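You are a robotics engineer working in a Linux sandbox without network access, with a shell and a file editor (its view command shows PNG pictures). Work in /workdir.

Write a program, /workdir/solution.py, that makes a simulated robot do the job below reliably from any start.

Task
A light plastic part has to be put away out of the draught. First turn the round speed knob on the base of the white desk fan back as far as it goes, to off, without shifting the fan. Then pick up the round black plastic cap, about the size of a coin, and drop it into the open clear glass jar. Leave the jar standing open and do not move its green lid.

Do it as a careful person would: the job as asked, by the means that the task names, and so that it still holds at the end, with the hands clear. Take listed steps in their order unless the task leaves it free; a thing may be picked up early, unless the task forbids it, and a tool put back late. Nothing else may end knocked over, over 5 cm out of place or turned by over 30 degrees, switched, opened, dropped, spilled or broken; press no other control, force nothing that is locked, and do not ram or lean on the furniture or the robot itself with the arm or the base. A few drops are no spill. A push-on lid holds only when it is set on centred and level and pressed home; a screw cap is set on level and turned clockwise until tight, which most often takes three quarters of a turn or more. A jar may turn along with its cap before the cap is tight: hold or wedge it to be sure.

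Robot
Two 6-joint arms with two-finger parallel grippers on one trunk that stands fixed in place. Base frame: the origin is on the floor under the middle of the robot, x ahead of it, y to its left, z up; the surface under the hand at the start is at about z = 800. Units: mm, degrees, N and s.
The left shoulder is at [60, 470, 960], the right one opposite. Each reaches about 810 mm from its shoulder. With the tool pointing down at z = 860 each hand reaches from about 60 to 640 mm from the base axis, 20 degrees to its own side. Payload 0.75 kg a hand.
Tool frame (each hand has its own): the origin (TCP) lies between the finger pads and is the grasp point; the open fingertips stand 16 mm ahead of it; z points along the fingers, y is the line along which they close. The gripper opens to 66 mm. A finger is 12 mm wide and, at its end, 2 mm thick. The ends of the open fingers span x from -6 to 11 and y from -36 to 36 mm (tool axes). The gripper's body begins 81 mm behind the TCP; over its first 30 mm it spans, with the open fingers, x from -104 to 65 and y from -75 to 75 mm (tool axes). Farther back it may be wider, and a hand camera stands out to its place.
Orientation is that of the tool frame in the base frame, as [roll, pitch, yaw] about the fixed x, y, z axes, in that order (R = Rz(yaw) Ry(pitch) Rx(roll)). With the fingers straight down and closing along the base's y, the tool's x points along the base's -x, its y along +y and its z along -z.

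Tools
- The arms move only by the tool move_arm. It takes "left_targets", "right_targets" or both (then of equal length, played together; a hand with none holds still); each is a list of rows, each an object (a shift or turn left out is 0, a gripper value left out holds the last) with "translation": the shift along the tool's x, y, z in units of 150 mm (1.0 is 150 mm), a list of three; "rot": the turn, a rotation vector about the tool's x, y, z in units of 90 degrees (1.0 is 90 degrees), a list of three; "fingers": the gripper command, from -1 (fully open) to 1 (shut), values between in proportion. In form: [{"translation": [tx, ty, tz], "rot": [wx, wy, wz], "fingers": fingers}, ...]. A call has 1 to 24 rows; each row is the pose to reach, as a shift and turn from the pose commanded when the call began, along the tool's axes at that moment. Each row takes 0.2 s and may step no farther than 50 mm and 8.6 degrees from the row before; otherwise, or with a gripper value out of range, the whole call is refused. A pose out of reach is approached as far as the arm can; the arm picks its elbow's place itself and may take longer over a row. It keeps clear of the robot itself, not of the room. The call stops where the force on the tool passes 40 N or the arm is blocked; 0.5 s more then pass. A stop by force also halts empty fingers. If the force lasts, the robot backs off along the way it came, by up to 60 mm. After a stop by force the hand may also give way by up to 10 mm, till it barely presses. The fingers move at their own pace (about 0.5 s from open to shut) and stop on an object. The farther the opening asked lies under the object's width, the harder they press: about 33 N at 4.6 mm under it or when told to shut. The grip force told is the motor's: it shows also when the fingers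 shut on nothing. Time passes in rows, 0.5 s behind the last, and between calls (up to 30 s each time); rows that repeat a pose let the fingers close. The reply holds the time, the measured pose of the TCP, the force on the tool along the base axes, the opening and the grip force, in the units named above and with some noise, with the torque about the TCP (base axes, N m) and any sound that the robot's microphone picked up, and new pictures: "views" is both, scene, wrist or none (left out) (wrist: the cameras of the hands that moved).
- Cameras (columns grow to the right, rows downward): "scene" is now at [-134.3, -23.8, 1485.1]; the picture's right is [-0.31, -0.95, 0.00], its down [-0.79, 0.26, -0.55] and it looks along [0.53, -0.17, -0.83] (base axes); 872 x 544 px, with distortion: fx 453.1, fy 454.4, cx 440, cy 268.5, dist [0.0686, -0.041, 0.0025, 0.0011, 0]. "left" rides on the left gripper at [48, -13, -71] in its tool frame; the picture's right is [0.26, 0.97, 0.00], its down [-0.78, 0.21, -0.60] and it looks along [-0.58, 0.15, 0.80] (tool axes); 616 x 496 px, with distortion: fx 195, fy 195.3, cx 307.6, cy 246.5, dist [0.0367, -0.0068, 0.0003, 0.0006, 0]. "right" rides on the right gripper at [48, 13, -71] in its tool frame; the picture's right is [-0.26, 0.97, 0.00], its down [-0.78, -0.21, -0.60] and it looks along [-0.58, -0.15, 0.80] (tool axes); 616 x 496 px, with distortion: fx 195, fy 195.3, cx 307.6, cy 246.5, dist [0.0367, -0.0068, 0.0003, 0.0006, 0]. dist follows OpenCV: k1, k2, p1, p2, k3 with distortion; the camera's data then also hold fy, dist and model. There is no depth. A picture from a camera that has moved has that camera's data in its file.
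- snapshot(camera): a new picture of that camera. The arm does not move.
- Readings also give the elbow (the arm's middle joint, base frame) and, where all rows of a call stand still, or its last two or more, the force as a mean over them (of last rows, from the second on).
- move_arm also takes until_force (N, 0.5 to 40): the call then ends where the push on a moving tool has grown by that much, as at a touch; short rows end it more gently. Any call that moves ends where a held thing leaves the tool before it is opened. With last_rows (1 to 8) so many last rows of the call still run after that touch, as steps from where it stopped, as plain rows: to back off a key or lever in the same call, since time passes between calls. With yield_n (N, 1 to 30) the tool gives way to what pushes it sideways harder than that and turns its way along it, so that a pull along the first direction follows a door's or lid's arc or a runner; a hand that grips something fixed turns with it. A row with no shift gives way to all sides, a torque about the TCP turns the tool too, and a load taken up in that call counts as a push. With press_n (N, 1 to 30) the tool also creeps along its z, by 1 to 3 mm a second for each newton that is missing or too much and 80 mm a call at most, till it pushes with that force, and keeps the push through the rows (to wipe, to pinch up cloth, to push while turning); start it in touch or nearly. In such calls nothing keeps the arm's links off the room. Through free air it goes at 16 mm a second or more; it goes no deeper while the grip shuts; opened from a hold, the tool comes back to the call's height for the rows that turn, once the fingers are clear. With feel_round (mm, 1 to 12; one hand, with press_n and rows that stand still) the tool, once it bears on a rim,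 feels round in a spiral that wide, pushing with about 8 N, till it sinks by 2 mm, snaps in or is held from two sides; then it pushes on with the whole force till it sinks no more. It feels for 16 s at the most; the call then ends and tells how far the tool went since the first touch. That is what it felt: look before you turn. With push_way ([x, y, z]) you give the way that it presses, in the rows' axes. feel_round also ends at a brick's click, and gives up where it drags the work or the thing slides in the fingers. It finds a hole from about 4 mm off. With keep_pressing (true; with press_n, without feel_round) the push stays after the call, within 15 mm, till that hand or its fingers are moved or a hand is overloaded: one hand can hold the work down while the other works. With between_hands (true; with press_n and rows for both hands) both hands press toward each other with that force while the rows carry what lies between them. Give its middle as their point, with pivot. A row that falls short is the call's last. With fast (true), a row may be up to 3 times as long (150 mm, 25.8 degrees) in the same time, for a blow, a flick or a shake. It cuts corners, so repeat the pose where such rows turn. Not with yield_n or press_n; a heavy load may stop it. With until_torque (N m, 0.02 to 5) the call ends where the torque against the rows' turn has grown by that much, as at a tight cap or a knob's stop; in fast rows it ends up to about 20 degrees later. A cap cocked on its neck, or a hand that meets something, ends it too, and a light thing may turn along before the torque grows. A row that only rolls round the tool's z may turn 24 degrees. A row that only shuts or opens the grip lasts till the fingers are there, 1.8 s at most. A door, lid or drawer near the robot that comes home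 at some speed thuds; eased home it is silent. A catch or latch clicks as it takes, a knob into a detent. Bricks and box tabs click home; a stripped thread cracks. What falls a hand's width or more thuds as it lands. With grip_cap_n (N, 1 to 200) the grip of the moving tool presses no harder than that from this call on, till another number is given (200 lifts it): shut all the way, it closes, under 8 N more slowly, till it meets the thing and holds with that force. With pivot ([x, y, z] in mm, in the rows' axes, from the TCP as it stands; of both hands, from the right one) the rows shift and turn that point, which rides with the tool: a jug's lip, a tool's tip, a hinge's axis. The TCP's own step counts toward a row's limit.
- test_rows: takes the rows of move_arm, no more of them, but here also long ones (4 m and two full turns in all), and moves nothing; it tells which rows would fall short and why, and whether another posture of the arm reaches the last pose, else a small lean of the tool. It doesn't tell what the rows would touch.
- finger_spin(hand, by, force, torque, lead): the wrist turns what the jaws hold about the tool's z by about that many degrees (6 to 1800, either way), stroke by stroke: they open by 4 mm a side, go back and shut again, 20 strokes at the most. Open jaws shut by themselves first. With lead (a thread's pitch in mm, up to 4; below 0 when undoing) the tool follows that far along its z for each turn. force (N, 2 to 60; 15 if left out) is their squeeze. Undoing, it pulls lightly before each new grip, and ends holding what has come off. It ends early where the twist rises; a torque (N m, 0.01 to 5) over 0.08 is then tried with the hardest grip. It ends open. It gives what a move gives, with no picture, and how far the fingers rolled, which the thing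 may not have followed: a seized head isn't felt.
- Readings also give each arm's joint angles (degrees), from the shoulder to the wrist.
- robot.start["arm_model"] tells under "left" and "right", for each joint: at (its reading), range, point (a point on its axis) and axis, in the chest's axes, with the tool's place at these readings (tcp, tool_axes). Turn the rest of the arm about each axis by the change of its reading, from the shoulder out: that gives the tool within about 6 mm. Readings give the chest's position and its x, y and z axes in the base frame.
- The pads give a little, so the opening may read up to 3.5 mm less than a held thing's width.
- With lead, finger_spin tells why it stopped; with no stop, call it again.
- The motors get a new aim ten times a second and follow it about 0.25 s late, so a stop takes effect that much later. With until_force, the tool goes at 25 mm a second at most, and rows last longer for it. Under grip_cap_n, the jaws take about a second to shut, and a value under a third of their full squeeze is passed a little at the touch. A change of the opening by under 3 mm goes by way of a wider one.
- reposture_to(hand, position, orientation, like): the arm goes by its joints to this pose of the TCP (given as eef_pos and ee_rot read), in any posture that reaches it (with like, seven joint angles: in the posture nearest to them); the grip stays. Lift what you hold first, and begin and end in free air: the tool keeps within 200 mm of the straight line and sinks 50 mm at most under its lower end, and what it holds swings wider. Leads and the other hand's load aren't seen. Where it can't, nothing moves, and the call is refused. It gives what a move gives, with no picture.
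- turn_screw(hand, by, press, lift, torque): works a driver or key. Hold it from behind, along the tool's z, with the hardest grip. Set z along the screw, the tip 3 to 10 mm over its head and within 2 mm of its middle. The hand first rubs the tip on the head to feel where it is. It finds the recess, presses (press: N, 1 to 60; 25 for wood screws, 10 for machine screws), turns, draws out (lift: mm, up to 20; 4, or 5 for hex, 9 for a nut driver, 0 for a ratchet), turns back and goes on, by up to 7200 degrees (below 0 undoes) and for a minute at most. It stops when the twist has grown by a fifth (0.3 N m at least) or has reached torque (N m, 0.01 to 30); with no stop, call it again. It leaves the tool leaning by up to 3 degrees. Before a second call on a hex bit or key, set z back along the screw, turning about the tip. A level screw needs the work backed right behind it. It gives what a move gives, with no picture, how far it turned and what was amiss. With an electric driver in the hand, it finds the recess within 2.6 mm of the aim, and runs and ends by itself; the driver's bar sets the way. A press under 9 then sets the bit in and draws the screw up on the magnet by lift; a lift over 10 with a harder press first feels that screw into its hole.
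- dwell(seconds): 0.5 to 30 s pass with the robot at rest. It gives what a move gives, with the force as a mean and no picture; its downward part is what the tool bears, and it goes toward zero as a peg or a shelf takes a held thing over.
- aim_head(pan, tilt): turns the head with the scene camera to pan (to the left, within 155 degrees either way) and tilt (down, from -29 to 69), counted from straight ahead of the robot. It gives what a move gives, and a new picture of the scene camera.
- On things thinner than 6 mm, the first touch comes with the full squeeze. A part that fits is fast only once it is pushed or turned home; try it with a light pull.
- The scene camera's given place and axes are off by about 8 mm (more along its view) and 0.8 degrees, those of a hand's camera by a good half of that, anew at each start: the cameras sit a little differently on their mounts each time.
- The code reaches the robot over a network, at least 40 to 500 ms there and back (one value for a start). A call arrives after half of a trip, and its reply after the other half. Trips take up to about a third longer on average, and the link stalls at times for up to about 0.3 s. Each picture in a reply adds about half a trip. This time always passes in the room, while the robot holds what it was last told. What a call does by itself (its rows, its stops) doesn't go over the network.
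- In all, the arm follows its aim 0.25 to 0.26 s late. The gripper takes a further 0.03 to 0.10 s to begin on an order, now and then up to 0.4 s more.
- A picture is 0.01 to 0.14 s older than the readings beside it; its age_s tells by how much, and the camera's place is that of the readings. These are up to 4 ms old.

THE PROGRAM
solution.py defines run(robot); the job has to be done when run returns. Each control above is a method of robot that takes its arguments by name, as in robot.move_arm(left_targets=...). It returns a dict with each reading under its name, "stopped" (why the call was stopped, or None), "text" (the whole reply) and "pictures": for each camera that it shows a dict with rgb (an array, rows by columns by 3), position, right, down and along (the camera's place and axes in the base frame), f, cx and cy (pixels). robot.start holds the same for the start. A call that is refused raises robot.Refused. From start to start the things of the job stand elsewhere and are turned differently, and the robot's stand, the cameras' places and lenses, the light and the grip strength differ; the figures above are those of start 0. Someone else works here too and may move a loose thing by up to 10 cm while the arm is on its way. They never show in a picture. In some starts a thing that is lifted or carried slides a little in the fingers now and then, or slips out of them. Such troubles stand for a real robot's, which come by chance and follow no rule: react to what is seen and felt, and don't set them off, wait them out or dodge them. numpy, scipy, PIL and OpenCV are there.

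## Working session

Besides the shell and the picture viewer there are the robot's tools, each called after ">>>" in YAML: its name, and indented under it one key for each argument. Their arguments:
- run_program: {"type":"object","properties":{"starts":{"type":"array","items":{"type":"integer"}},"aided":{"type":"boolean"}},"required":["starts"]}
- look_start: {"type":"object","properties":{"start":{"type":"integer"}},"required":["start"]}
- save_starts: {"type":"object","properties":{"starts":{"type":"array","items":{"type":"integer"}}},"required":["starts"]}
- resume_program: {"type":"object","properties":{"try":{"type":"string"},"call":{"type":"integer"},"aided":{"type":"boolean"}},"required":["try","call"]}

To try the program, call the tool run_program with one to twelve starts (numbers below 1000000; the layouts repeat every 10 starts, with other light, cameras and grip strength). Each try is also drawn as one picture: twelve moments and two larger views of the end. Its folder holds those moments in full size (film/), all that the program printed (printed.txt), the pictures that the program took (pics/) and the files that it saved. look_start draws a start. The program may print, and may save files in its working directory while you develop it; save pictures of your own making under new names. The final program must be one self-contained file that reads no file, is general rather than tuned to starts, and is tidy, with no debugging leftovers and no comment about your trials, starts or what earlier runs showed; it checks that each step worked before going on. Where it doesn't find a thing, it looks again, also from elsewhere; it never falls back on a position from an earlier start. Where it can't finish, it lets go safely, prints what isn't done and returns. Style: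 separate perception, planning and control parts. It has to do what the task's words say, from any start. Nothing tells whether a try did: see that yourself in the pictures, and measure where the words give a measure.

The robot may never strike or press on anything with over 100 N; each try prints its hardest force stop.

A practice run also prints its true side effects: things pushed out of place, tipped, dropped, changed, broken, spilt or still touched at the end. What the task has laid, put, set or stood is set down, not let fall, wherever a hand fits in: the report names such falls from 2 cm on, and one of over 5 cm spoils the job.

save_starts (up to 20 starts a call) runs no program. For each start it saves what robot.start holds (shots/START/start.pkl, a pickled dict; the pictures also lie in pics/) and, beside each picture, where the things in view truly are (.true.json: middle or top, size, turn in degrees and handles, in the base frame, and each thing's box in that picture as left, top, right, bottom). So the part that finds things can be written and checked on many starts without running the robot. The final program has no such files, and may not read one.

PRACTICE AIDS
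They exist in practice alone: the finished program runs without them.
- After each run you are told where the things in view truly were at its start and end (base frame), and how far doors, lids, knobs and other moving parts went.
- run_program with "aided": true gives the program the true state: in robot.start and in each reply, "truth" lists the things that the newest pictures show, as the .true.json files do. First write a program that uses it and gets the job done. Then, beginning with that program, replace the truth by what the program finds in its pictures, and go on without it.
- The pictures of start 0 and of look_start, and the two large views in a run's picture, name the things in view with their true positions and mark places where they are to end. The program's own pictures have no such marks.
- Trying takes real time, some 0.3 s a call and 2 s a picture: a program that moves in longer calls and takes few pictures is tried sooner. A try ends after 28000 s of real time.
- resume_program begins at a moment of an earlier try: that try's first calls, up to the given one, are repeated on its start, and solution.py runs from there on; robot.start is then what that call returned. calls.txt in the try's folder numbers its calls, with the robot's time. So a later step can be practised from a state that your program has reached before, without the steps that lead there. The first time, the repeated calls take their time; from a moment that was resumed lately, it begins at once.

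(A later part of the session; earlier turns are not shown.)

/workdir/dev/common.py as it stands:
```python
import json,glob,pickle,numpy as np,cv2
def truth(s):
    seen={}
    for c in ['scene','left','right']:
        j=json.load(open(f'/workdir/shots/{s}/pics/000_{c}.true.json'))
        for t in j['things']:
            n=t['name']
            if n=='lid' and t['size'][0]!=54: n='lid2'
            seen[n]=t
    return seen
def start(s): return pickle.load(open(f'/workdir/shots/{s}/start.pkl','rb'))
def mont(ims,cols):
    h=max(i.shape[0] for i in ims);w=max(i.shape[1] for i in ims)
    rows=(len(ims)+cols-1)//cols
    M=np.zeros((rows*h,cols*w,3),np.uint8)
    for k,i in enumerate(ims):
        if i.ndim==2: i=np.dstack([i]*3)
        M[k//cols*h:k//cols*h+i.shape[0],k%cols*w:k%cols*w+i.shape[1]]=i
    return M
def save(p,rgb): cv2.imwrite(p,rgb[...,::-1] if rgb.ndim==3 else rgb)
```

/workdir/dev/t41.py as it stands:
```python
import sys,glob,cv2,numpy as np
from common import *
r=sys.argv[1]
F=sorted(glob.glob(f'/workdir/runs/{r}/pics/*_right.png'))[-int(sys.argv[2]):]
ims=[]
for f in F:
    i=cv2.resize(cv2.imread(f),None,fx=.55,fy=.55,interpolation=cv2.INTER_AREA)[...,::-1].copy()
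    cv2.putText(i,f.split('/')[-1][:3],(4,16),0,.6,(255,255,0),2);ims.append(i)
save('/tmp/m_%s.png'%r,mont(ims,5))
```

View /tmp/a.png

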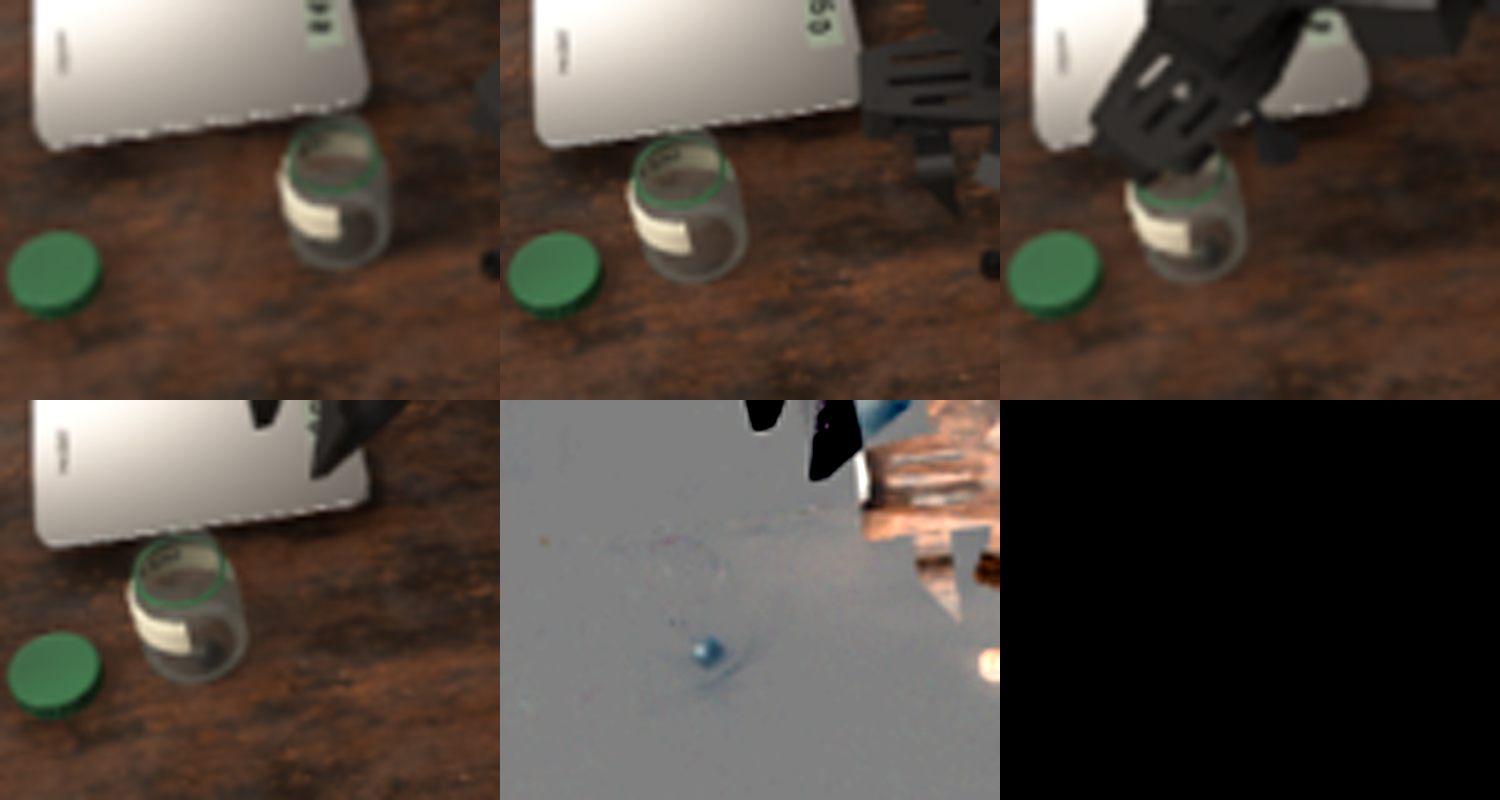

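>>> run_program:
  starts: [60,62,63,64,66,68,69,75,77,81,87,70]

```text
start 60: the program ran to its end; ended at 216 s after 126 calls; force stops 0; side effects: none; picture: runs/024_start60/film.png
truly, at the start (base frame, mm): desk fan speed dial middle [480.0, -260.0, 847.0], turned to 80.0 degrees (shut 0.0, open 120.0); hinge cap middle [407.0, -102.0, 805.0], turned 173.0 degrees; nut jar middle [293.0, -2.0, 844.0], turned 135.0 degrees; desk fan vanes middle [480.0, -288.0, 1065.0], turned to 18911.3 degrees (shut 0.0, open 180.0); lid middle [380.0, 130.0, 807.0], turned -90.0 degrees; desk fan middle [480.0, -330.0, 999.0], turned 180.0 degrees; spray bottle trigger middle [350.0, 339.0, 1025.0], turned to -0.0 degrees (shut 0.0, open 20.0); spray bottle middle [350.0, 302.0, 935.0], turned -90.0 degrees; kitchen scale middle [558.0, 30.0, 809.0], turned 0.0 degrees; cleaning brush middle [515.0, 220.0, 817.0], turned -78.0 degrees; kitchen scale tare button middle [613.0, -56.0, 819.0], slid to -0.0 (shut 0.0, open 2.0)
truly, at the end (base frame, mm): desk fan speed dial middle [480.0, -260.0, 847.0], turned to -0.0 degrees (shut 0.0, open 120.0); hinge cap middle [300.0, 7.0, 813.0], turned 53.0 degrees; nut jar middle [293.0, -2.0, 844.0], turned 135.0 degrees; spray bottle trigger middle [350.0, 339.0, 1025.0], turned to -0.0 degrees (shut 0.0, open 20.0); lid middle [380.0, 130.0, 807.0], turned -90.0 degrees; spray bottle middle [350.0, 302.0, 935.0], turned -90.0 degrees; desk fan vanes middle [480.0, -288.0, 1065.0], turned to 199807.6 degrees (shut 0.0, open 180.0); kitchen scale middle [558.0, 30.0, 809.0], turned 0.0 degrees; cleaning rag middle [373.0, 548.0, 801.0], its own corners [[266.0, 645.0, 801.0], [274.0, 447.0, 801.0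], [473.0, 455.0, 801.0], [465.0, 652.0, 801.0]], 100% lying open; desk fan middle [480.0, -330.0, 999.0], turned -180.0 degrees; cleaning brush middle [515.0, 220.0, 817.0], turned -78.0 degrees; kitchen scale tare button middle [613.0, -56.0, 819.0], slid to -0.0 (shut 0.0, open 2.0)
truly, parts that move: desk fan speed dial turns from 0 (shut) to 120 (open) degrees: 80 at the start, -0 to 82 on the way, -0 at the end; desk fan vanes turns from 0 (shut) to 180 (open) degrees: 18911.3 at the start, 18911.3 to 199808 on the way, 199808 at the end; spray bottle trigger turns from 0 (shut) to 20 (open) degrees: -0 at the start, -0 to -0 on the way, -0 at the end; kitchen scale tare button slides from 0 (shut) to 2 (open) mm: -0 at the start, -0 to -0 on the way, -0 at the end; top right small parts cabinet drawer slides from 0 (shut) to 117 (open) mm: 0 at the start, 0 to 0 on the way, 0 at the end; middle right small parts cabinet drawer slides from 0 (shut) to 117 (open) mm: 0 at the start, 0 to 0 on the way, 0 at the end; bottom right small parts cabinet drawer slides from 0 (shut) to 117 (open) mm: 0 at the start, 0 to 0 on the way, 0 at the end; desk lamp switch slides from 0 (shut) to 2 (open) mm: -0 at the start, -0 to -0 on the way, -0 at the end
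The knob is at its stop, 1 mm from where it was first seen.
Trying again, because a move ended early (stopped in row 10 (right hand): the held thing left the tool; the commanded pose is now the measured one).
Trying again, because a move ended early (stopped in row 3 (right hand): the held thing left the tool; the commanded pose is now the measured one).
The cap lies in the jar.

start 62: the program ran to its end; ended at 200 s after 106 calls; force stops 0; side effects: none; picture: runs/024_start62/film.png
truly, at the start (base frame, mm): desk fan speed dial middle [480.0, -260.0, 847.0], turned to 80.0 degrees (shut 0.0, open 120.0); hinge cap middle [409.0, -166.0, 805.0], turned 172.0 degrees; nut jar middle [346.0, -53.0, 844.0], turned -65.0 degrees; desk fan vanes middle [480.0, -288.0, 1065.0], turned to 18354.9 degrees (shut 0.0, open 180.0); lid middle [380.0, 130.0, 807.0], turned -90.0 degrees; desk fan middle [480.0, -330.0, 999.0], turned 180.0 degrees; spray bottle middle [350.0, 302.0, 935.0], turned -90.0 degrees; kitchen scale middle [558.0, 30.0, 809.0], turned 0.0 degrees; cleaning brush middle [515.0, 220.0, 817.0], turned -78.0 degrees; kitchen scale tare button middle [613.0, -56.0, 819.0], slid to -0.0 (shut 0.0, open 2.0)
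truly, at the end (base frame, mm): desk fan speed dial middle [480.0, -260.0, 847.0], turned to -0.0 degrees (shut 0.0, open 120.0); hinge cap middle [342.0, -47.0, 811.0], turned 112.0 degrees; nut jar middle [346.0, -53.0, 844.0], turned -65.0 degrees; spray bottle trigger middle [350.0, 339.0, 1025.0], turned to -0.0 degrees (shut 0.0, open 20.0); lid middle [380.0, 130.0, 807.0], turned -90.0 degrees; desk fan vanes middle [480.0, -288.0, 1065.0], turned to 218211.6 degrees (shut 0.0, open 180.0); spray bottle middle [350.0, 302.0, 935.0], turned -90.0 degrees; kitchen scale middle [558.0, 30.0, 809.0], turned 0.0 degrees; desk fan middle [480.0, -330.0, 999.0], turned -180.0 degrees; kitchen scale tare button middle [613.0, -56.0, 819.0], slid to -0.0 (shut 0.0, open 2.0); cleaning brush middle [515.0, 220.0, 817.0], turned -78.0 degrees; cleaning rag middle [373.0, 548.0, 801.0], its own corners [[266.0, 645.0, 801.0], [274.0, 447.0, 801.0], [473.0, 455.0, 801.0], [465.0, 652.0, 801.0]], 100% lying open; test probe middle [677.0, -47.0, 806.0], turned -95.0 degrees
truly, parts that move: desk fan speed dial turns from 0 (shut) to 120 (open) degrees: 80 at the start, -0 to 80.1 on the way, -0 at the end; desk fan vanes turns from 0 (shut) to 180 (open) degrees: 18354.9 at the start, 18354.9 to 218212 on the way, 218212 at the end; kitchen scale tare button slides from 0 (shut) to 2 (open) mm: -0 at the start, -0 to -0 on the way, -0 at the end; spray bottle trigger turns from 0 (shut) to 20 (open) degrees: -0 at the start, -0 to -0 on the way, -0 at the end; middle right small parts cabinet drawer slides from 0 (shut) to 117 (open) mm: 0 at the start, 0 to 0 on the way, 0 at the end; top right small parts cabinet drawer slides from 0 (shut) to 117 (open) mm: 0 at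 the start, 0 to 0 on the way, 0 at the end; bottom right small parts cabinet drawer slides from 0 (shut) to 117 (open) mm: 0 at the start, 0 to 0 on the way, 0 at the end; desk lamp switch slides from 0 (shut) to 2 (open) mm: -0 at the start, -0 to -0 on the way, -0 at the end
The knob is at its stop, 0 mm from where it was first seen.
Trying again, because a move ended early (stopped in row 1 (right hand): the held thing left the tool; the commanded pose is now the measured one).
The cap lies in the jar.

start 63: the program ran to its end; ended at 175 s after 98 calls; force stops 0; side effects: none; picture: runs/024_start63/film.png
truly, at the start (base frame, mm): desk fan speed dial middle [480.0, -210.0, 847.0], turned to 80.0 degrees (shut 0.0, open 120.0); hinge cap middle [416.0, -7.0, 805.0], turned -62.0 degrees; nut jar middle [302.0, -29.0, 844.0], turned -161.0 degrees; desk fan vanes middle [480.0, -238.0, 1065.0], turned to 19139.0 degrees (shut 0.0, open 180.0); desk fan middle [480.0, -280.0, 999.0], turned 180.0 degrees; lid middle [380.0, 180.0, 807.0], turned -90.0 degrees; spray bottle trigger middle [350.0, 389.0, 1025.0], turned to -0.0 degrees (shut 0.0, open 20.0); spray bottle middle [350.0, 353.0, 935.0], turned -90.0 degrees; kitchen scale middle [558.0, 80.0, 809.0], turned 0.0 degrees; cleaning brush middle [515.0, 270.0, 817.0], turned -78.0 degrees; kitchen scale tare button middle [613.0, -6.0, 819.0], slid to -0.0 (shut 0.0, open 2.0)
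truly, at the end (base frame, mm): desk fan speed dial middle [480.0, -210.0, 847.0], turned to -0.0 degrees (shut 0.0, open 120.0); hinge cap middle [299.0, -44.0, 809.0], turned -57.0 degrees; nut jar middle [302.0, -29.0, 844.0], turned -161.0 degrees; spray bottle trigger middle [350.0, 389.0, 1025.0], turned to -0.0 degrees (shut 0.0, open 20.0); desk fan vanes middle [480.0, -238.0, 1065.0], turned to 202932.7 degrees (shut 0.0, open 180.0); desk fan middle [480.0, -280.0, 999.0], turned -180.0 degrees; lid middle [380.0, 180.0, 807.0], turned -90.0 degrees; kitchen scale middle [558.0, 80.0, 809.0], turned 0.0 degrees; spray bottle middle [350.0, 353.0, 935.0], turned -90.0 degrees; kitchen scale tare button middle [613.0, -6.0, 819.0], slid to -0.0 (shut 0.0, open 2.0); test probe middle [677.0, 3.0, 806.0], turned -95.0 degrees; cleaning brush middle [515.0, 270.0, 817.0], turned -78.0 degrees; cleaning rag middle [373.0, 598.0, 801.0], its own corners [[266.0, 695.0, 801.0], [274.0, 497.0, 801.0], [473.0, 505.0, 801.0], [465.0, 702.0, 801.0]], 100% lying open; test probe middle [716.0, 43.0, 806.0], turned -86.0 degrees; slotted terminal screw middle [527.0, 426.0, 828.0], turned to 0.0 degrees (shut 0.0, open 340.0)
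truly, parts that move: desk fan speed dial turns from 0 (shut) to 120 (open) degrees: 80 at the start, -0 to 80.1 on the way, -0 at the end; desk fan vanes turns from 0 (shut) to 180 (open) degrees: 19139 at the start, 19139 to 202933 on the way, 202933 at the end; spray bottle trigger turns from 0 (shut) to 20 (open) degrees: -0 at the start, -0 to -0 on the way, -0 at the end; kitchen scale tare button slides from 0 (shut) to 2 (open) mm: -0 at the start, -0 to -0 on the way, -0 at the end; slotted terminal screw turns from 0 (shut) to 340 (open) degrees: 0 at the start, 0 to 0 on the way, 0 at the end; cross-head terminal screw turns from 0 (shut) to 340 (open) degrees: 0 at the start, 0 to 0 on the way, 0 at the end; middle right small parts cabinet drawer slides from 0 (shut) to 117 (open) mm: 0 at the start, 0 to 0 on the way, 0 at the end; top right small parts cabinet drawer slides from 0 (shut) to 117 (open) mm: 0 at the start, 0 to 0 on the way, 0 at the end
The knob is at its stop, 0 mm from where it was first seen.
The cap lies in the jar.

start 64: the program ran to its end; ended at 220 s after 99 calls; force stops 0; side effects: none; picture: runs/024_start64/film.png
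truly, at the start (base frame, mm): desk fan speed dial middle [480.0, -260.0, 847.0], turned to 80.0 degrees (shut 0.0, open 120.0); hinge cap middle [340.0, -132.0, 805.0], turned -63.0 degrees; nut jar middle [386.0, -43.0, 844.0], turned 146.0 degrees; desk fan vanes middle [480.0, -288.0, 1065.0], turned to 18709.0 degrees (shut 0.0, open 180.0); desk fan middle [480.0, -330.0, 999.0], turned 180.0 degrees; lid middle [380.0, 130.0, 807.0], turned -90.0 degrees; spray bottle trigger middle [350.0, 339.0, 1025.0], turned to -0.0 degrees (shut 0.0, open 20.0); spray bottle middle [350.0, 303.0, 935.0], turned -90.0 degrees; kitchen scale middle [558.0, 30.0, 809.0], turned 0.0 degrees; cleaning brush middle [515.0, 220.0, 817.0], turned -78.0 degrees; kitchen scale tare button middle [613.0, -56.0, 819.0], slid to -0.0 (shut 0.0, open 2.0)
truly, at the end (base frame, mm): desk fan speed dial middle [480.0, -260.0, 847.0], turned to -0.0 degrees (shut 0.0, open 120.0); hinge cap middle [387.0, -41.0, 809.0], turned -71.0 degrees; nut jar middle [386.0, -43.0, 844.0], turned 146.0 degrees; desk fan vanes middle [480.0, -288.0, 1065.0], turned to 230815.9 degrees (shut 0.0, open 180.0); spray bottle trigger middle [350.0, 339.0, 1025.0], turned to -0.0 degrees (shut 0.0, open 20.0); desk fan middle [480.0, -330.0, 999.0], turned -180.0 degrees; kitchen scale middle [558.0, 30.0, 809.0], turned 0.0 degrees; kitchen scale tare button middle [613.0, -56.0, 819.0], slid to -0.0 (shut 0.0, open 2.0); lid middle [380.0, 130.0, 807.0], turned -90.0 degrees; test probe middle [677.0, -47.0, 806.0], turned -95.0 degrees; spray bottle middle [350.0, 303.0, 935.0], turned -90.0 degrees; test probe middle [716.0, -7.0, 806.0], turned -86.0 degrees; cleaning brush middle [515.0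, 220.0, 817.0], turned -78.0 degrees; cleaning rag middle [373.0, 548.0, 801.0], its own corners [[266.0, 645.0, 801.0], [274.0, 447.0, 801.0], [473.0, 455.0, 801.0], [465.0, 652.0, 801.0]], 100% lying open; top right small parts cabinet drawer middle [818.0, -155.0, 960.0], slid to 0.0 (shut 0.0, open 117.0); middle right small parts cabinet drawer middle [818.0, -155.0, 893.0], slid to 0.0 (shut 0.0, open 117.0)
truly, parts that move: desk fan speed dial turns from 0 (shut) to 120 (open) degrees: 80 at the start, -0 to 80 on the way, -0 at the end; desk fan vanes turns from 0 (shut) to 180 (open) degrees: 18709 at the start, 18709 to 230816 on the way, 230816 at the end; spray bottle trigger turns from 0 (shut) to 20 (open) degrees: -0 at the start, -0 to -0 on the way, -0 at the end; kitchen scale tare button slides from 0 (shut) to 2 (open) mm: -0 at the start, -0 to -0 on the way, -0 at the end; top right small parts cabinet drawer slides from 0 (shut) to 117 (open) mm: 0 at the start, 0 to 0 on the way, 0 at the end; middle right small parts cabinet drawer slides from 0 (shut) to 117 (open) mm: 0 at the start, 0 to 0 on the way, 0 at the end; bottom right small parts cabinet drawer slides from 0 (shut) to 117 (open) mm: 0 at the start, 0 to 0 on the way, 0 at the end; desk lamp switch slides from 0 (shut) to 2 (open) mm: -0 at the start, -0 to -0 on the way, -0 at the end
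The knob is at its stop, 0 mm from where it was first seen.
The cap lies in the jar.

start 66: the program ran to its end; ended at 215 s after 98 calls; force stops 0; side effects: none; picture: runs/024_start66/film.png
truly, at the start (base frame, mm): desk fan speed dial middle [480.0, -210.0, 847.0], turned to 80.0 degrees (shut 0.0, open 120.0); hinge cap middle [382.0, -45.0, 805.0], turned 116.0 degrees; nut jar middle [313.0, -39.0, 844.0], turned -121.0 degrees; desk fan vanes middle [480.0, -238.0, 1065.0], turned to 18152.5 degrees (shut 0.0, open 180.0); desk fan middle [480.0, -280.0, 999.0], turned 180.0 degrees; lid middle [380.0, 180.0, 807.0], turned -90.0 degrees; spray bottle trigger middle [350.0, 389.0, 1025.0], turned to -0.0 degrees (shut 0.0, open 20.0); spray bottle middle [350.0, 353.0, 935.0], turned -90.0 degrees; kitchen scale middle [558.0, 80.0, 809.0], turned 0.0 degrees; cleaning brush middle [515.0, 270.0, 817.0], turned -78.0 degrees; kitchen scale tare button middle [613.0, -6.0, 819.0], slid to -0.0 (shut 0.0, open 2.0)
truly, at the end (base frame, mm): desk fan speed dial middle [480.0, -210.0, 847.0], turned to -0.0 degrees (shut 0.0, open 120.0); hinge cap middle [303.0, -25.0, 812.0], turned 164.0 degrees; nut jar middle [313.0, -39.0, 844.0], turned -121.0 degrees; spray bottle trigger middle [350.0, 389.0, 1025.0], turned to -0.0 degrees (shut 0.0, open 20.0); desk fan vanes middle [480.0, -238.0, 1065.0], turned to 236159.1 degrees (shut 0.0, open 180.0); lid middle [380.0, 180.0, 807.0], turned -90.0 degrees; spray bottle middle [350.0, 353.0, 935.0], turned -90.0 degrees; desk fan middle [480.0, -280.0, 999.0], turned -180.0 degrees; kitchen scale middle [558.0, 80.0, 809.0], turned 0.0 degrees; kitchen scale tare button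 middle [613.0, -6.0, 819.0], slid to -0.0 (shut 0.0, open 2.0); cleaning rag middle [373.0, 598.0, 801.0], its own corners [[266.0, 695.0, 801.0], [274.0, 497.0, 801.0], [473.0, 505.0, 801.0], [465.0, 702.0, 801.0]], 100% lying open; cleaning brush middle [515.0, 270.0, 817.0], turned -78.0 degrees; test probe middle [677.0, 3.0, 806.0], turned -95.0 degrees
truly, parts that move: desk fan speed dial turns from 0 (shut) to 120 (open) degrees: 80 at the start, -0 to 80.4 on the way, -0 at the end; desk fan vanes turns from 0 (shut) to 180 (open) degrees: 18152.5 at the start, 18152.5 to 236159 on the way, 236159 at the end; spray bottle trigger turns from 0 (shut) to 20 (open) degrees: -0 at the start, -0 to -0 on the way, -0 at the end; kitchen scale tare button slides from 0 (shut) to 2 (open) mm: -0 at the start, -0 to -0 on the way, -0 at the end; slotted terminal screw turns from 0 (shut) to 340 (open) degrees: 0 at the start, 0 to 0 on the way, 0 at the end; cross-head terminal screw turns from 0 (shut) to 340 (open) degrees: 0 at the start, 0 to 0 on the way, 0 at the end; top right small parts cabinet drawer slides from 0 (shut) to 117 (open) mm: 0 at the start, 0 to 0 on the way, 0 at the end; middle right small parts cabinet drawer slides from 0 (shut) to 117 (open) mm: 0 at the start, 0 to 0 on the way, 0 at the end
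The knob is at its stop, 0 mm from where it was first seen.
The cap lies in the jar.

start 68: the program ran to its end; ended at 184 s after 93 calls; force stops 0; side effects: none; picture: runs/024_start68/film.png
truly, at the start (base frame, mm): desk fan speed dial middle [530.0, -260.0, 847.0], turned to 80.0 degrees (shut 0.0, open 120.0); hinge cap middle [420.0, -185.0, 805.0], turned 138.0 degrees; nut jar middle [391.0, -92.0, 844.0], turned -59.0 degrees; desk fan vanes middle [530.0, -288.0, 1065.0], turned to 18481.3 degrees (shut 0.0, open 180.0); lid middle [430.0, 130.0, 807.0], turned -90.0 degrees; spray bottle middle [400.0, 302.0, 935.0], turned -90.0 degrees; desk fan middle [530.0, -330.0, 999.0], turned 180.0 degrees; kitchen scale middle [608.0, 30.0, 809.0], turned 0.0 degrees; cleaning brush middle [565.0, 220.0, 817.0], turned -78.0 degrees; spares drawer middle [473.0, 130.0, 680.0], slid to 0.0 (shut 0.0, open 300.0)
truly, at the end (base frame, mm): desk fan speed dial middle [530.0, -260.0, 847.0], turned to -0.0 degrees (shut 0.0, open 120.0); hinge cap middle [389.0, -93.0, 809.0], turned 141.0 degrees; nut jar middle [391.0, -92.0, 844.0], turned -59.0 degrees; spray bottle trigger middle [400.0, 339.0, 1025.0], turned to -0.0 degrees (shut 0.0, open 20.0); lid middle [430.0, 130.0, 807.0], turned -90.0 degrees; desk fan vanes middle [530.0, -288.0, 1065.0], turned to 192545.7 degrees (shut 0.0, open 180.0); kitchen scale middle [608.0, 30.0, 809.0], turned 0.0 degrees; spray bottle middle [400.0, 302.0, 935.0], turned -90.0 degrees; desk fan middle [530.0, -330.0, 999.0], turned 180.0 degrees; kitchen scale tare button middle [663.0, -56.0, 819.0], slid to -0.0 (shut 0.0, open 2.0); cleaning brush middle [565.0, 220.0, 817.0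], turned -78.0 degrees; spares drawer middle [473.0, 130.0, 680.0], slid to 0.0 (shut 0.0, open 300.0); cleaning rag middle [423.0, 548.0, 801.0], its own corners [[316.0, 645.0, 801.0], [324.0, 447.0, 801.0], [523.0, 455.0, 801.0], [515.0, 652.0, 801.0]], 100% lying open; test probe middle [727.0, -47.0, 806.0], turned -95.0 degrees
truly, parts that move: desk fan speed dial turns from 0 (shut) to 120 (open) degrees: 80 at the start, -0 to 80 on the way, -0 at the end; desk fan vanes turns from 0 (shut) to 180 (open) degrees: 18481.3 at the start, 18481.3 to 192546 on the way, 192546 at the end; spares drawer slides from 0 (shut) to 300 (open) mm: 0 at the start, 0 to 0 on the way, 0 at the end; spray bottle trigger turns from 0 (shut) to 20 (open) degrees: -0 at the start, -0 to -0 on the way, -0 at the end; kitchen scale tare button slides from 0 (shut) to 2 (open) mm: -0 at the start, -0 to -0 on the way, -0 at the end; middle right small parts cabinet drawer slides from 0 (shut) to 117 (open) mm: 0 at the start, 0 to 0 on the way, 0 at the end; top right small parts cabinet drawer slides from 0 (shut) to 117 (open) mm: 0 at the start, 0 to 0 on the way, 0 at the end; bottom right small parts cabinet drawer slides from 0 (shut) to 117 (open) mm: 0 at the start, 0 to 0 on the way, 0 at the end
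The knob is at its stop, 0 mm from where it was first seen.
The cap lies in the jar.

start 69: the program ran to its end; ended at 203 s after 115 calls; force stops 0; side effects: none; picture: runs/024_start69/film.png
truly, at the start (base frame, mm): desk fan speed dial middle [480.0, -260.0, 847.0], turned to 80.0 degrees (shut 0.0, open 120.0); hinge cap middle [321.0, -117.0, 805.0], turned 118.0 degrees; nut jar middle [370.0, -11.0, 844.0], turned -163.0 degrees; desk fan vanes middle [480.0, -288.0, 1065.0], turned to 18228.4 degrees (shut 0.0, open 180.0); desk fan middle [480.0, -330.0, 999.0], turned 180.0 degrees; lid middle [380.0, 130.0, 807.0], turned -90.0 degrees; spray bottle trigger middle [350.0, 339.0, 1025.0], turned to -0.0 degrees (shut 0.0, open 20.0); spray bottle middle [350.0, 303.0, 935.0], turned -90.0 degrees; kitchen scale middle [558.0, 30.0, 809.0], turned 0.0 degrees; cleaning brush middle [515.0, 220.0, 817.0], turned -78.0 degrees; kitchen scale tare button middle [613.0, -56.0, 819.0], slid to -0.0 (shut 0.0, open 2.0); lid middle [610.0, 250.0, 847.0], turned -120.0 degrees
truly, at the end (base frame, mm): desk fan speed dial middle [480.0, -260.0, 847.0], turned to -0.0 degrees (shut 0.0, open 120.0); hinge cap middle [368.0, -30.0, 813.0], turned -81.0 degrees; nut jar middle [370.0, -11.0, 844.0], turned -163.0 degrees; spray bottle trigger middle [350.0, 339.0, 1025.0], turned to -0.0 degrees (shut 0.0, open 20.0); lid middle [380.0, 130.0, 807.0], turned -90.0 degrees; desk fan vanes middle [480.0, -288.0, 1065.0], turned to 191538.3 degrees (shut 0.0, open 180.0); kitchen scale middle [558.0, 30.0, 809.0], turned 0.0 degrees; spray bottle middle [350.0, 303.0, 935.0], turned -90.0 degrees; desk fan middle [480.0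, -330.0, 999.0], turned -180.0 degrees; kitchen scale tare button middle [613.0, -56.0, 819.0], slid to -0.0 (shut 0.0, open 2.0); cleaning brush middle [515.0, 220.0, 817.0], turned -78.0 degrees; cleaning rag middle [373.0, 548.0, 801.0], its own corners [[266.0, 645.0, 801.0], [274.0, 447.0, 801.0], [473.0, 455.0, 801.0], [465.0, 652.0, 801.0]], 100% lying open; test probe middle [677.0, -47.0, 806.0], turned -95.0 degrees
truly, parts that move: desk fan speed dial turns from 0 (shut) to 120 (open) degrees: 80 at the start, -0 to 80 on the way, -0 at the end; desk fan vanes turns from 0 (shut) to 180 (open) degrees: 18228.4 at the start, 18228.4 to 191538 on the way, 191538 at the end; spray bottle trigger turns from 0 (shut) to 20 (open) degrees: -0 at the start, -0 to -0 on the way, -0 at the end; kitchen scale tare button slides from 0 (shut) to 2 (open) mm: -0 at the start, -0 to -0 on the way, -0 at the end; middle right small parts cabinet drawer slides from 0 (shut) to 117 (open) mm: 0 at the start, 0 to 0 on the way, 0 at the end; top right small parts cabinet drawer slides from 0 (shut) to 117 (open) mm: 0 at the start, 0 to 0 on the way, 0 at the end; bottom right small parts cabinet drawer slides from 0 (shut) to 117 (open) mm: 0 at the start, 0 to 0 on the way, 0 at the end; desk lamp switch slides from 0 (shut) to 2 (open) mm: -0 at the start, -0 to -0 on the way, -0 at the end
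The knob is at its stop, 1 mm from where it was first seen.
Trying again, because the cap is not where it was seen.
The cap lies in the jar.

start 75: the program ran to its end; ended at 285 s after 169 calls; force stops 0; side effects: none; picture: runs/024_start75/film.png
truly, at the start (base frame, mm): desk fan speed dial middle [530.0, -310.0, 847.0], turned to 80.0 degrees (shut 0.0, open 120.0); hinge cap middle [342.0, -127.0, 805.0], turned -144.0 degrees; nut jar middle [433.0, -111.0, 844.0], turned -69.0 degrees; spray bottle trigger middle [400.0, 289.0, 1025.0], turned to -0.0 degrees (shut 0.0, open 20.0); desk fan vanes middle [530.0, -338.0, 1065.0], turned to 17064.8 degrees (shut 0.0, open 180.0); desk fan middle [530.0, -380.0, 999.0], turned 180.0 degrees; spray bottle middle [400.0, 253.0, 935.0], turned -90.0 degrees; cleaning rag middle [423.0, 498.0, 801.0], its own corners [[316.0, 595.0, 801.0], [324.0, 397.0, 801.0], [523.0, 405.0, 801.0], [515.0, 602.0, 801.0]], 100% lying open; lamp driver board middle [575.0, 540.0, 809.0], turned -71.0 degrees; radio board middle [585.0, 435.0, 809.0], turned -114.0 degrees
truly, at the end (base frame, mm): desk fan speed dial middle [529.0, -310.0, 847.0], turned to -0.0 degrees (shut 0.0, open 120.0); hinge cap middle [449.0, -16.0, 809.0], turned -7.0 degrees; nut jar middle [449.0, -15.0, 844.0], turned -69.0 degrees; spray bottle trigger middle [400.0, 289.0, 1025.0], turned to -0.0 degrees (shut 0.0, open 20.0); lid middle [430.0, 80.0, 807.0], turned -90.0 degrees; desk fan vanes middle [530.0, -338.0, 1065.0], turned to 200361.7 degrees (shut 0.0, open 180.0); kitchen scale middle [608.0, -20.0, 809.0], turned 0.0 degrees; kitchen scale tare button middle [663.0, -106.0, 819.0], slid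 to -0.0 (shut 0.0, open 2.0); desk fan middle [530.0, -380.0, 999.0], turned -180.0 degrees; spray bottle middle [400.0, 253.0, 935.0], turned -90.0 degrees; cleaning brush middle [565.0, 170.0, 817.0], turned -78.0 degrees; cleaning rag middle [423.0, 498.0, 801.0], its own corners [[316.0, 595.0, 801.0], [324.0, 397.0, 801.0], [523.0, 405.0, 801.0], [515.0, 602.0, 801.0]], 100% lying open; spares drawer middle [473.0, 80.0, 680.0], slid to 0.0 (shut 0.0, open 300.0); test probe middle [727.0, -97.0, 806.0], turned -95.0 degrees; lid middle [660.0, 200.0, 847.0], turned -120.0 degrees; test probe middle [766.0, -57.0, 806.0], turned -86.0 degrees
truly, parts that move: desk fan speed dial turns from 0 (shut) to 120 (open) degrees: 80 at the start, -0 to 80 on the way, -0 at the end; spray bottle trigger turns from 0 (shut) to 20 (open) degrees: -0 at the start, -0 to -0 on the way, -0 at the end; desk fan vanes turns from 0 (shut) to 180 (open) degrees: 17064.8 at the start, 17064.8 to 200362 on the way, 200362 at the end; kitchen scale tare button slides from 0 (shut) to 2 (open) mm: -0 at the start, -0 to -0 on the way, -0 at the end; spares drawer slides from 0 (shut) to 300 (open) mm: 0 at the start, 0 to 0 on the way, 0 at the end; top right small parts cabinet drawer slides from 0 (shut) to 117 (open) mm: 0 at the start, 0 to 0 on the way, 0 at the end; middle right small parts cabinet drawer slides from 0 (shut) to 117 (open) mm: 0 at the start, 0 to 0 on the way, 0 at the end; bottom right small parts cabinet drawer slides from 0 (shut) to 117 (open) mm: 0 at the start, 0 to 0 on the way, 0 at the end
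Trying again, because the knob does not go to its stop.
The knob is at its stop, 1 mm from where it was first seen.
The cap lies in the jar.

start 77: the program ran to its end; ended at 199 s after 125 calls; force stops 0; side effects: none; picture: runs/024_start77/film.png
truly, at the start (base frame, mm): desk fan speed dial middle [530.0, -210.0, 847.0], turned to 80.0 degrees (shut 0.0, open 120.0); hinge cap middle [479.0, -10.0, 805.0], turned -72.0 degrees; nut jar middle [397.0, 79.0, 844.0], turned 9.0 degrees; lid middle [430.0, 180.0, 807.0], turned -90.0 degrees; spray bottle trigger middle [400.0, 389.0, 1025.0], turned to -0.0 degrees (shut 0.0, open 20.0); spray bottle middle [400.0, 352.0, 935.0], turned -90.0 degrees; desk fan vanes middle [530.0, -238.0, 1065.0], turned to 23564.8 degrees (shut 0.0, open 180.0); radio middle [-50.0, -932.0, 946.0], turned 180.0 degrees; kitchen scale middle [608.0, 80.0, 809.0], turned 0.0 degrees; cleaning brush middle [565.0, 270.0, 817.0], turned -78.0 degrees
truly, at the end (base frame, mm): desk fan speed dial middle [529.0, -210.0, 847.0], turned to -0.0 degrees (shut 0.0, open 120.0); hinge cap middle [395.0, 78.0, 809.0], turned -77.0 degrees; nut jar middle [397.0, 79.0, 844.0], turned 9.0 degrees; spray bottle trigger middle [400.0, 389.0, 1025.0], turned to -0.0 degrees (shut 0.0, open 20.0); lid middle [430.0, 180.0, 807.0], turned -90.0 degrees; spray bottle middle [400.0, 352.0, 935.0], turned -90.0 degrees; desk fan vanes middle [529.0, -239.0, 1065.0], turned to 214984.9 degrees (shut 0.0, open 180.0); kitchen scale middle [608.0, 80.0, 809.0], turned 0.0 degrees; desk fan middle [529.0, -280.0, 999.0], turned -180.0 degrees; spares drawer middle [473.0, 180.0, 680.0], slid to 0.0 (shut 0.0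, open 300.0); kitchen scale tare button middle [663.0, -6.0, 819.0], slid to -0.0 (shut 0.0, open 2.0); cleaning brush middle [565.0, 270.0, 817.0], turned -78.0 degrees; cleaning rag middle [423.0, 598.0, 801.0], its own corners [[316.0, 695.0, 801.0], [324.0, 497.0, 801.0], [523.0, 505.0, 801.0], [515.0, 702.0, 801.0]], 100% lying open
truly, parts that move: desk fan speed dial turns from 0 (shut) to 120 (open) degrees: 80 at the start, -0 to 80 on the way, -0 at the end; spray bottle trigger turns from 0 (shut) to 20 (open) degrees: -0 at the start, -0 to -0 on the way, -0 at the end; desk fan vanes turns from 0 (shut) to 180 (open) degrees: 23564.8 at the start, 23564.8 to 214985 on the way, 214985 at the end; kitchen scale tare button slides from 0 (shut) to 2 (open) mm: -0 at the start, -0 to -0 on the way, -0 at the end; spares drawer slides from 0 (shut) to 300 (open) mm: 0 at the start, 0 to 0 on the way, 0 at the end; middle right small parts cabinet drawer slides from 0 (shut) to 117 (open) mm: 0 at the start, 0 to 0 on the way, 0 at the end; top right small parts cabinet drawer slides from 0 (shut) to 117 (open) mm: 0 at the start, 0 to 0 on the way, 0 at the end; bottom right small parts cabinet drawer slides from 0 (shut) to 117 (open) mm: 0 at the start, 0 to 0 on the way, 0 at the end
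The knob is at its stop, 1 mm from where it was first seen.
The cap lies in the jar.

start 81: the program ran to its end; ended at 183 s after 98 calls; force stops 0; side effects: none; picture: runs/024_start81/film.png
truly, at the start (base frame, mm): desk fan speed dial middle [480.0, -210.0, 847.0], turned to 80.0 degrees (shut 0.0, open 120.0); hinge cap middle [434.0, -59.0, 805.0], turned 25.0 degrees; nut jar middle [371.0, 10.0, 844.0], turned -56.0 degrees; desk fan vanes middle [480.0, -238.0, 1065.0], turned to 18127.2 degrees (shut 0.0, open 180.0); desk fan middle [480.0, -280.0, 999.0], turned 180.0 degrees; lid middle [380.0, 180.0, 807.0], turned -90.0 degrees; spray bottle trigger middle [350.0, 389.0, 1025.0], turned to -0.0 degrees (shut 0.0, open 20.0); spray bottle middle [350.0, 352.0, 935.0], turned -90.0 degrees; kitchen scale middle [558.0, 80.0, 809.0], turned 0.0 degrees; cleaning brush middle [515.0, 270.0, 817.0], turned -78.0 degrees; kitchen scale tare button middle [613.0, -6.0, 819.0], slid to -0.0 (shut 0.0, open 2.0)
truly, at the end (base frame, mm): desk fan speed dial middle [480.0, -210.0, 847.0], turned to -0.0 degrees (shut 0.0, open 120.0); hinge cap middle [358.0, 48.0, 809.0], turned -121.0 degrees; nut jar middle [369.0, 64.0, 844.0], turned -54.0 degrees; spray bottle trigger middle [350.0, 389.0, 1025.0], turned to -0.0 degrees (shut 0.0, open 20.0); lid middle [380.0, 180.0, 807.0], turned -90.0 degrees; desk fan vanes middle [480.0, -238.0, 1065.0], turned to 183419.3 degrees (shut 0.0, open 180.0); spray bottle middle [350.0, 352.0, 935.0], turned -90.0 degrees; kitchen scale middle [558.0, 80.0, 809.0], turned 0.0 degrees; desk fan middle [480.0, -280.0, 999.0], turned -180.0 degrees; kitchen scale tare button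 middle [613.0, -6.0, 819.0], slid to -0.0 (shut 0.0, open 2.0); cleaning brush middle [515.0, 270.0, 817.0], turned -78.0 degrees; cleaning rag middle [373.0, 598.0, 801.0], its own corners [[266.0, 695.0, 801.0], [274.0, 497.0, 801.0], [473.0, 505.0, 801.0], [465.0, 702.0, 801.0]], 100% lying open; test probe middle [677.0, 3.0, 806.0], turned -95.0 degrees
truly, parts that move: desk fan speed dial turns from 0 (shut) to 120 (open) degrees: 80 at the start, -0 to 80.9 on the way, -0 at the end; desk fan vanes turns from 0 (shut) to 180 (open) degrees: 18127.2 at the start, 18127.2 to 183419 on the way, 183419 at the end; spray bottle trigger turns from 0 (shut) to 20 (open) degrees: -0 at the start, -0 to -0 on the way, -0 at the end; kitchen scale tare button slides from 0 (shut) to 2 (open) mm: -0 at the start, -0 to -0 on the way, -0 at the end; top right small parts cabinet drawer slides from 0 (shut) to 117 (open) mm: 0 at the start, 0 to 0 on the way, 0 at the end; middle right small parts cabinet drawer slides from 0 (shut) to 117 (open) mm: 0 at the start, 0 to 0 on the way, 0 at the end; bottom right small parts cabinet drawer slides from 0 (shut) to 117 (open) mm: 0 at the start, 0 to 0 on the way, 0 at the end
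The knob is at its stop, 1 mm from where it was first seen.
Trying again, because the jar has been moved.
The cap lies in the jar.

start 87: the simulator could not run this start; take another

start 70: the program ran to its end; ended at 212 s after 121 calls; force stops 0; side effects: none; picture: runs/024_start70/film.png
truly, at the start (base frame, mm): desk fan speed dial middle [480.0, -260.0, 847.0], turned to 80.0 degrees (shut 0.0, open 120.0); hinge cap middle [407.0, -102.0, 805.0], turned 173.0 degrees; nut jar middle [293.0, -2.0, 844.0], turned 135.0 degrees; desk fan vanes middle [480.0, -288.0, 1065.0], turned to 18456.0 degrees (shut 0.0, open 180.0); desk fan middle [480.0, -330.0, 999.0], turned 180.0 degrees; lid middle [380.0, 130.0, 807.0], turned -90.0 degrees; spray bottle trigger middle [350.0, 339.0, 1025.0], turned to -0.0 degrees (shut 0.0, open 20.0); spray bottle middle [350.0, 303.0, 935.0], turned -90.0 degrees; cleaning brush middle [515.0, 220.0, 817.0], turned -78.0 degrees; kitchen scale middle [558.0, 30.0, 809.0], turned 0.0 degrees; kitchen scale tare button middle [613.0, -56.0, 819.0], slid to -0.0 (shut 0.0, open 2.0); lid middle [610.0, 250.0, 847.0], turned -120.0 degrees
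truly, at the end (base frame, mm): desk fan speed dial middle [480.0, -260.0, 847.0], turned to -0.0 degrees (shut 0.0, open 120.0); hinge cap middle [286.0, -18.0, 813.0], turned 78.0 degrees; nut jar middle [293.0, -2.0, 844.0], turned 135.0 degrees; spray bottle trigger middle [350.0, 339.0, 1025.0], turned to -0.0 degrees (shut 0.0, open 20.0); lid middle [380.0, 130.0, 807.0], turned -90.0 degrees; desk fan vanes middle [480.0, -288.0, 1065.0], turned to 207825.4 degrees (shut 0.0, open 180.0); kitchen scale middle [558.0, 30.0, 809.0], turned 0.0 degrees; spray bottle middle [350.0, 303.0, 935.0], turned -90.0 degrees; desk fan middle [480.0, -330.0, 999.0], turned 180.0 degrees; kitchen scale tare button middle [613.0, -56.0, 819.0], slid to -0.0 (shut 0.0, open 2.0); cleaning brush middle [515.0, 220.0, 817.0], turned -78.0 degrees; cleaning rag middle [373.0, 548.0, 801.0], its own corners [[266.0, 645.0, 801.0], [274.0, 447.0, 801.0], [473.0, 455.0, 801.0], [465.0, 652.0, 801.0]], 100% lying open; test probe middle [677.0, -47.0, 806.0], turned -95.0 degrees
truly, parts that move: desk fan speed dial turns from 0 (shut) to 120 (open) degrees: 80 at the start, -0 to 80.2 on the way, -0 at the end; desk fan vanes turns from 0 (shut) to 180 (open) degrees: 18456 at the start, 18456 to 207825 on the way, 207825 at the end; spray bottle trigger turns from 0 (shut) to 20 (open) degrees: -0 at the start, -0 to -0 on the way, -0 at the end; kitchen scale tare button slides from 0 (shut) to 2 (open) mm: -0 at the start, -0 to -0 on the way, -0 at the end; middle right small parts cabinet drawer slides from 0 (shut) to 117 (open) mm: 0 at the start, 0 to 0 on the way, 0 at the end; top right small parts cabinet drawer slides from 0 (shut) to 117 (open) mm: 0 at the start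, 0 to 0 on the way, 0 at the end; bottom right small parts cabinet drawer slides from 0 (shut) to 117 (open) mm: 0 at the start, 0 to 0 on the way, 0 at the end; desk lamp switch slides from 0 (shut) to 2 (open) mm: -0 at the start, -0 to -0 on the way, -0 at the end
The knob is at its stop, 0 mm from where it was first seen.
Trying again, because the cap is not where it was seen.
The cap lies in the jar.
```

```bash
cd /workdir/dev; python - <<'E'
import glob,cv2,numpy as np
from common import *
F=sorted(glob.glob('/workdir/runs/024_start75/pics/*_right.png'))[2:38]
ims=[]
for f in F:
    i=cv2.imread(f)[120:300,205:405,::-1].copy()
    cv2.putText(i,f.split('/')[-1][:3],(4,16),0,.6,(255,255,0),2);ims.append(i)
save('/tmp/a.png',mont(ims,8))
E
python t41.py 024_start60 20
```

```text
(no output)
```

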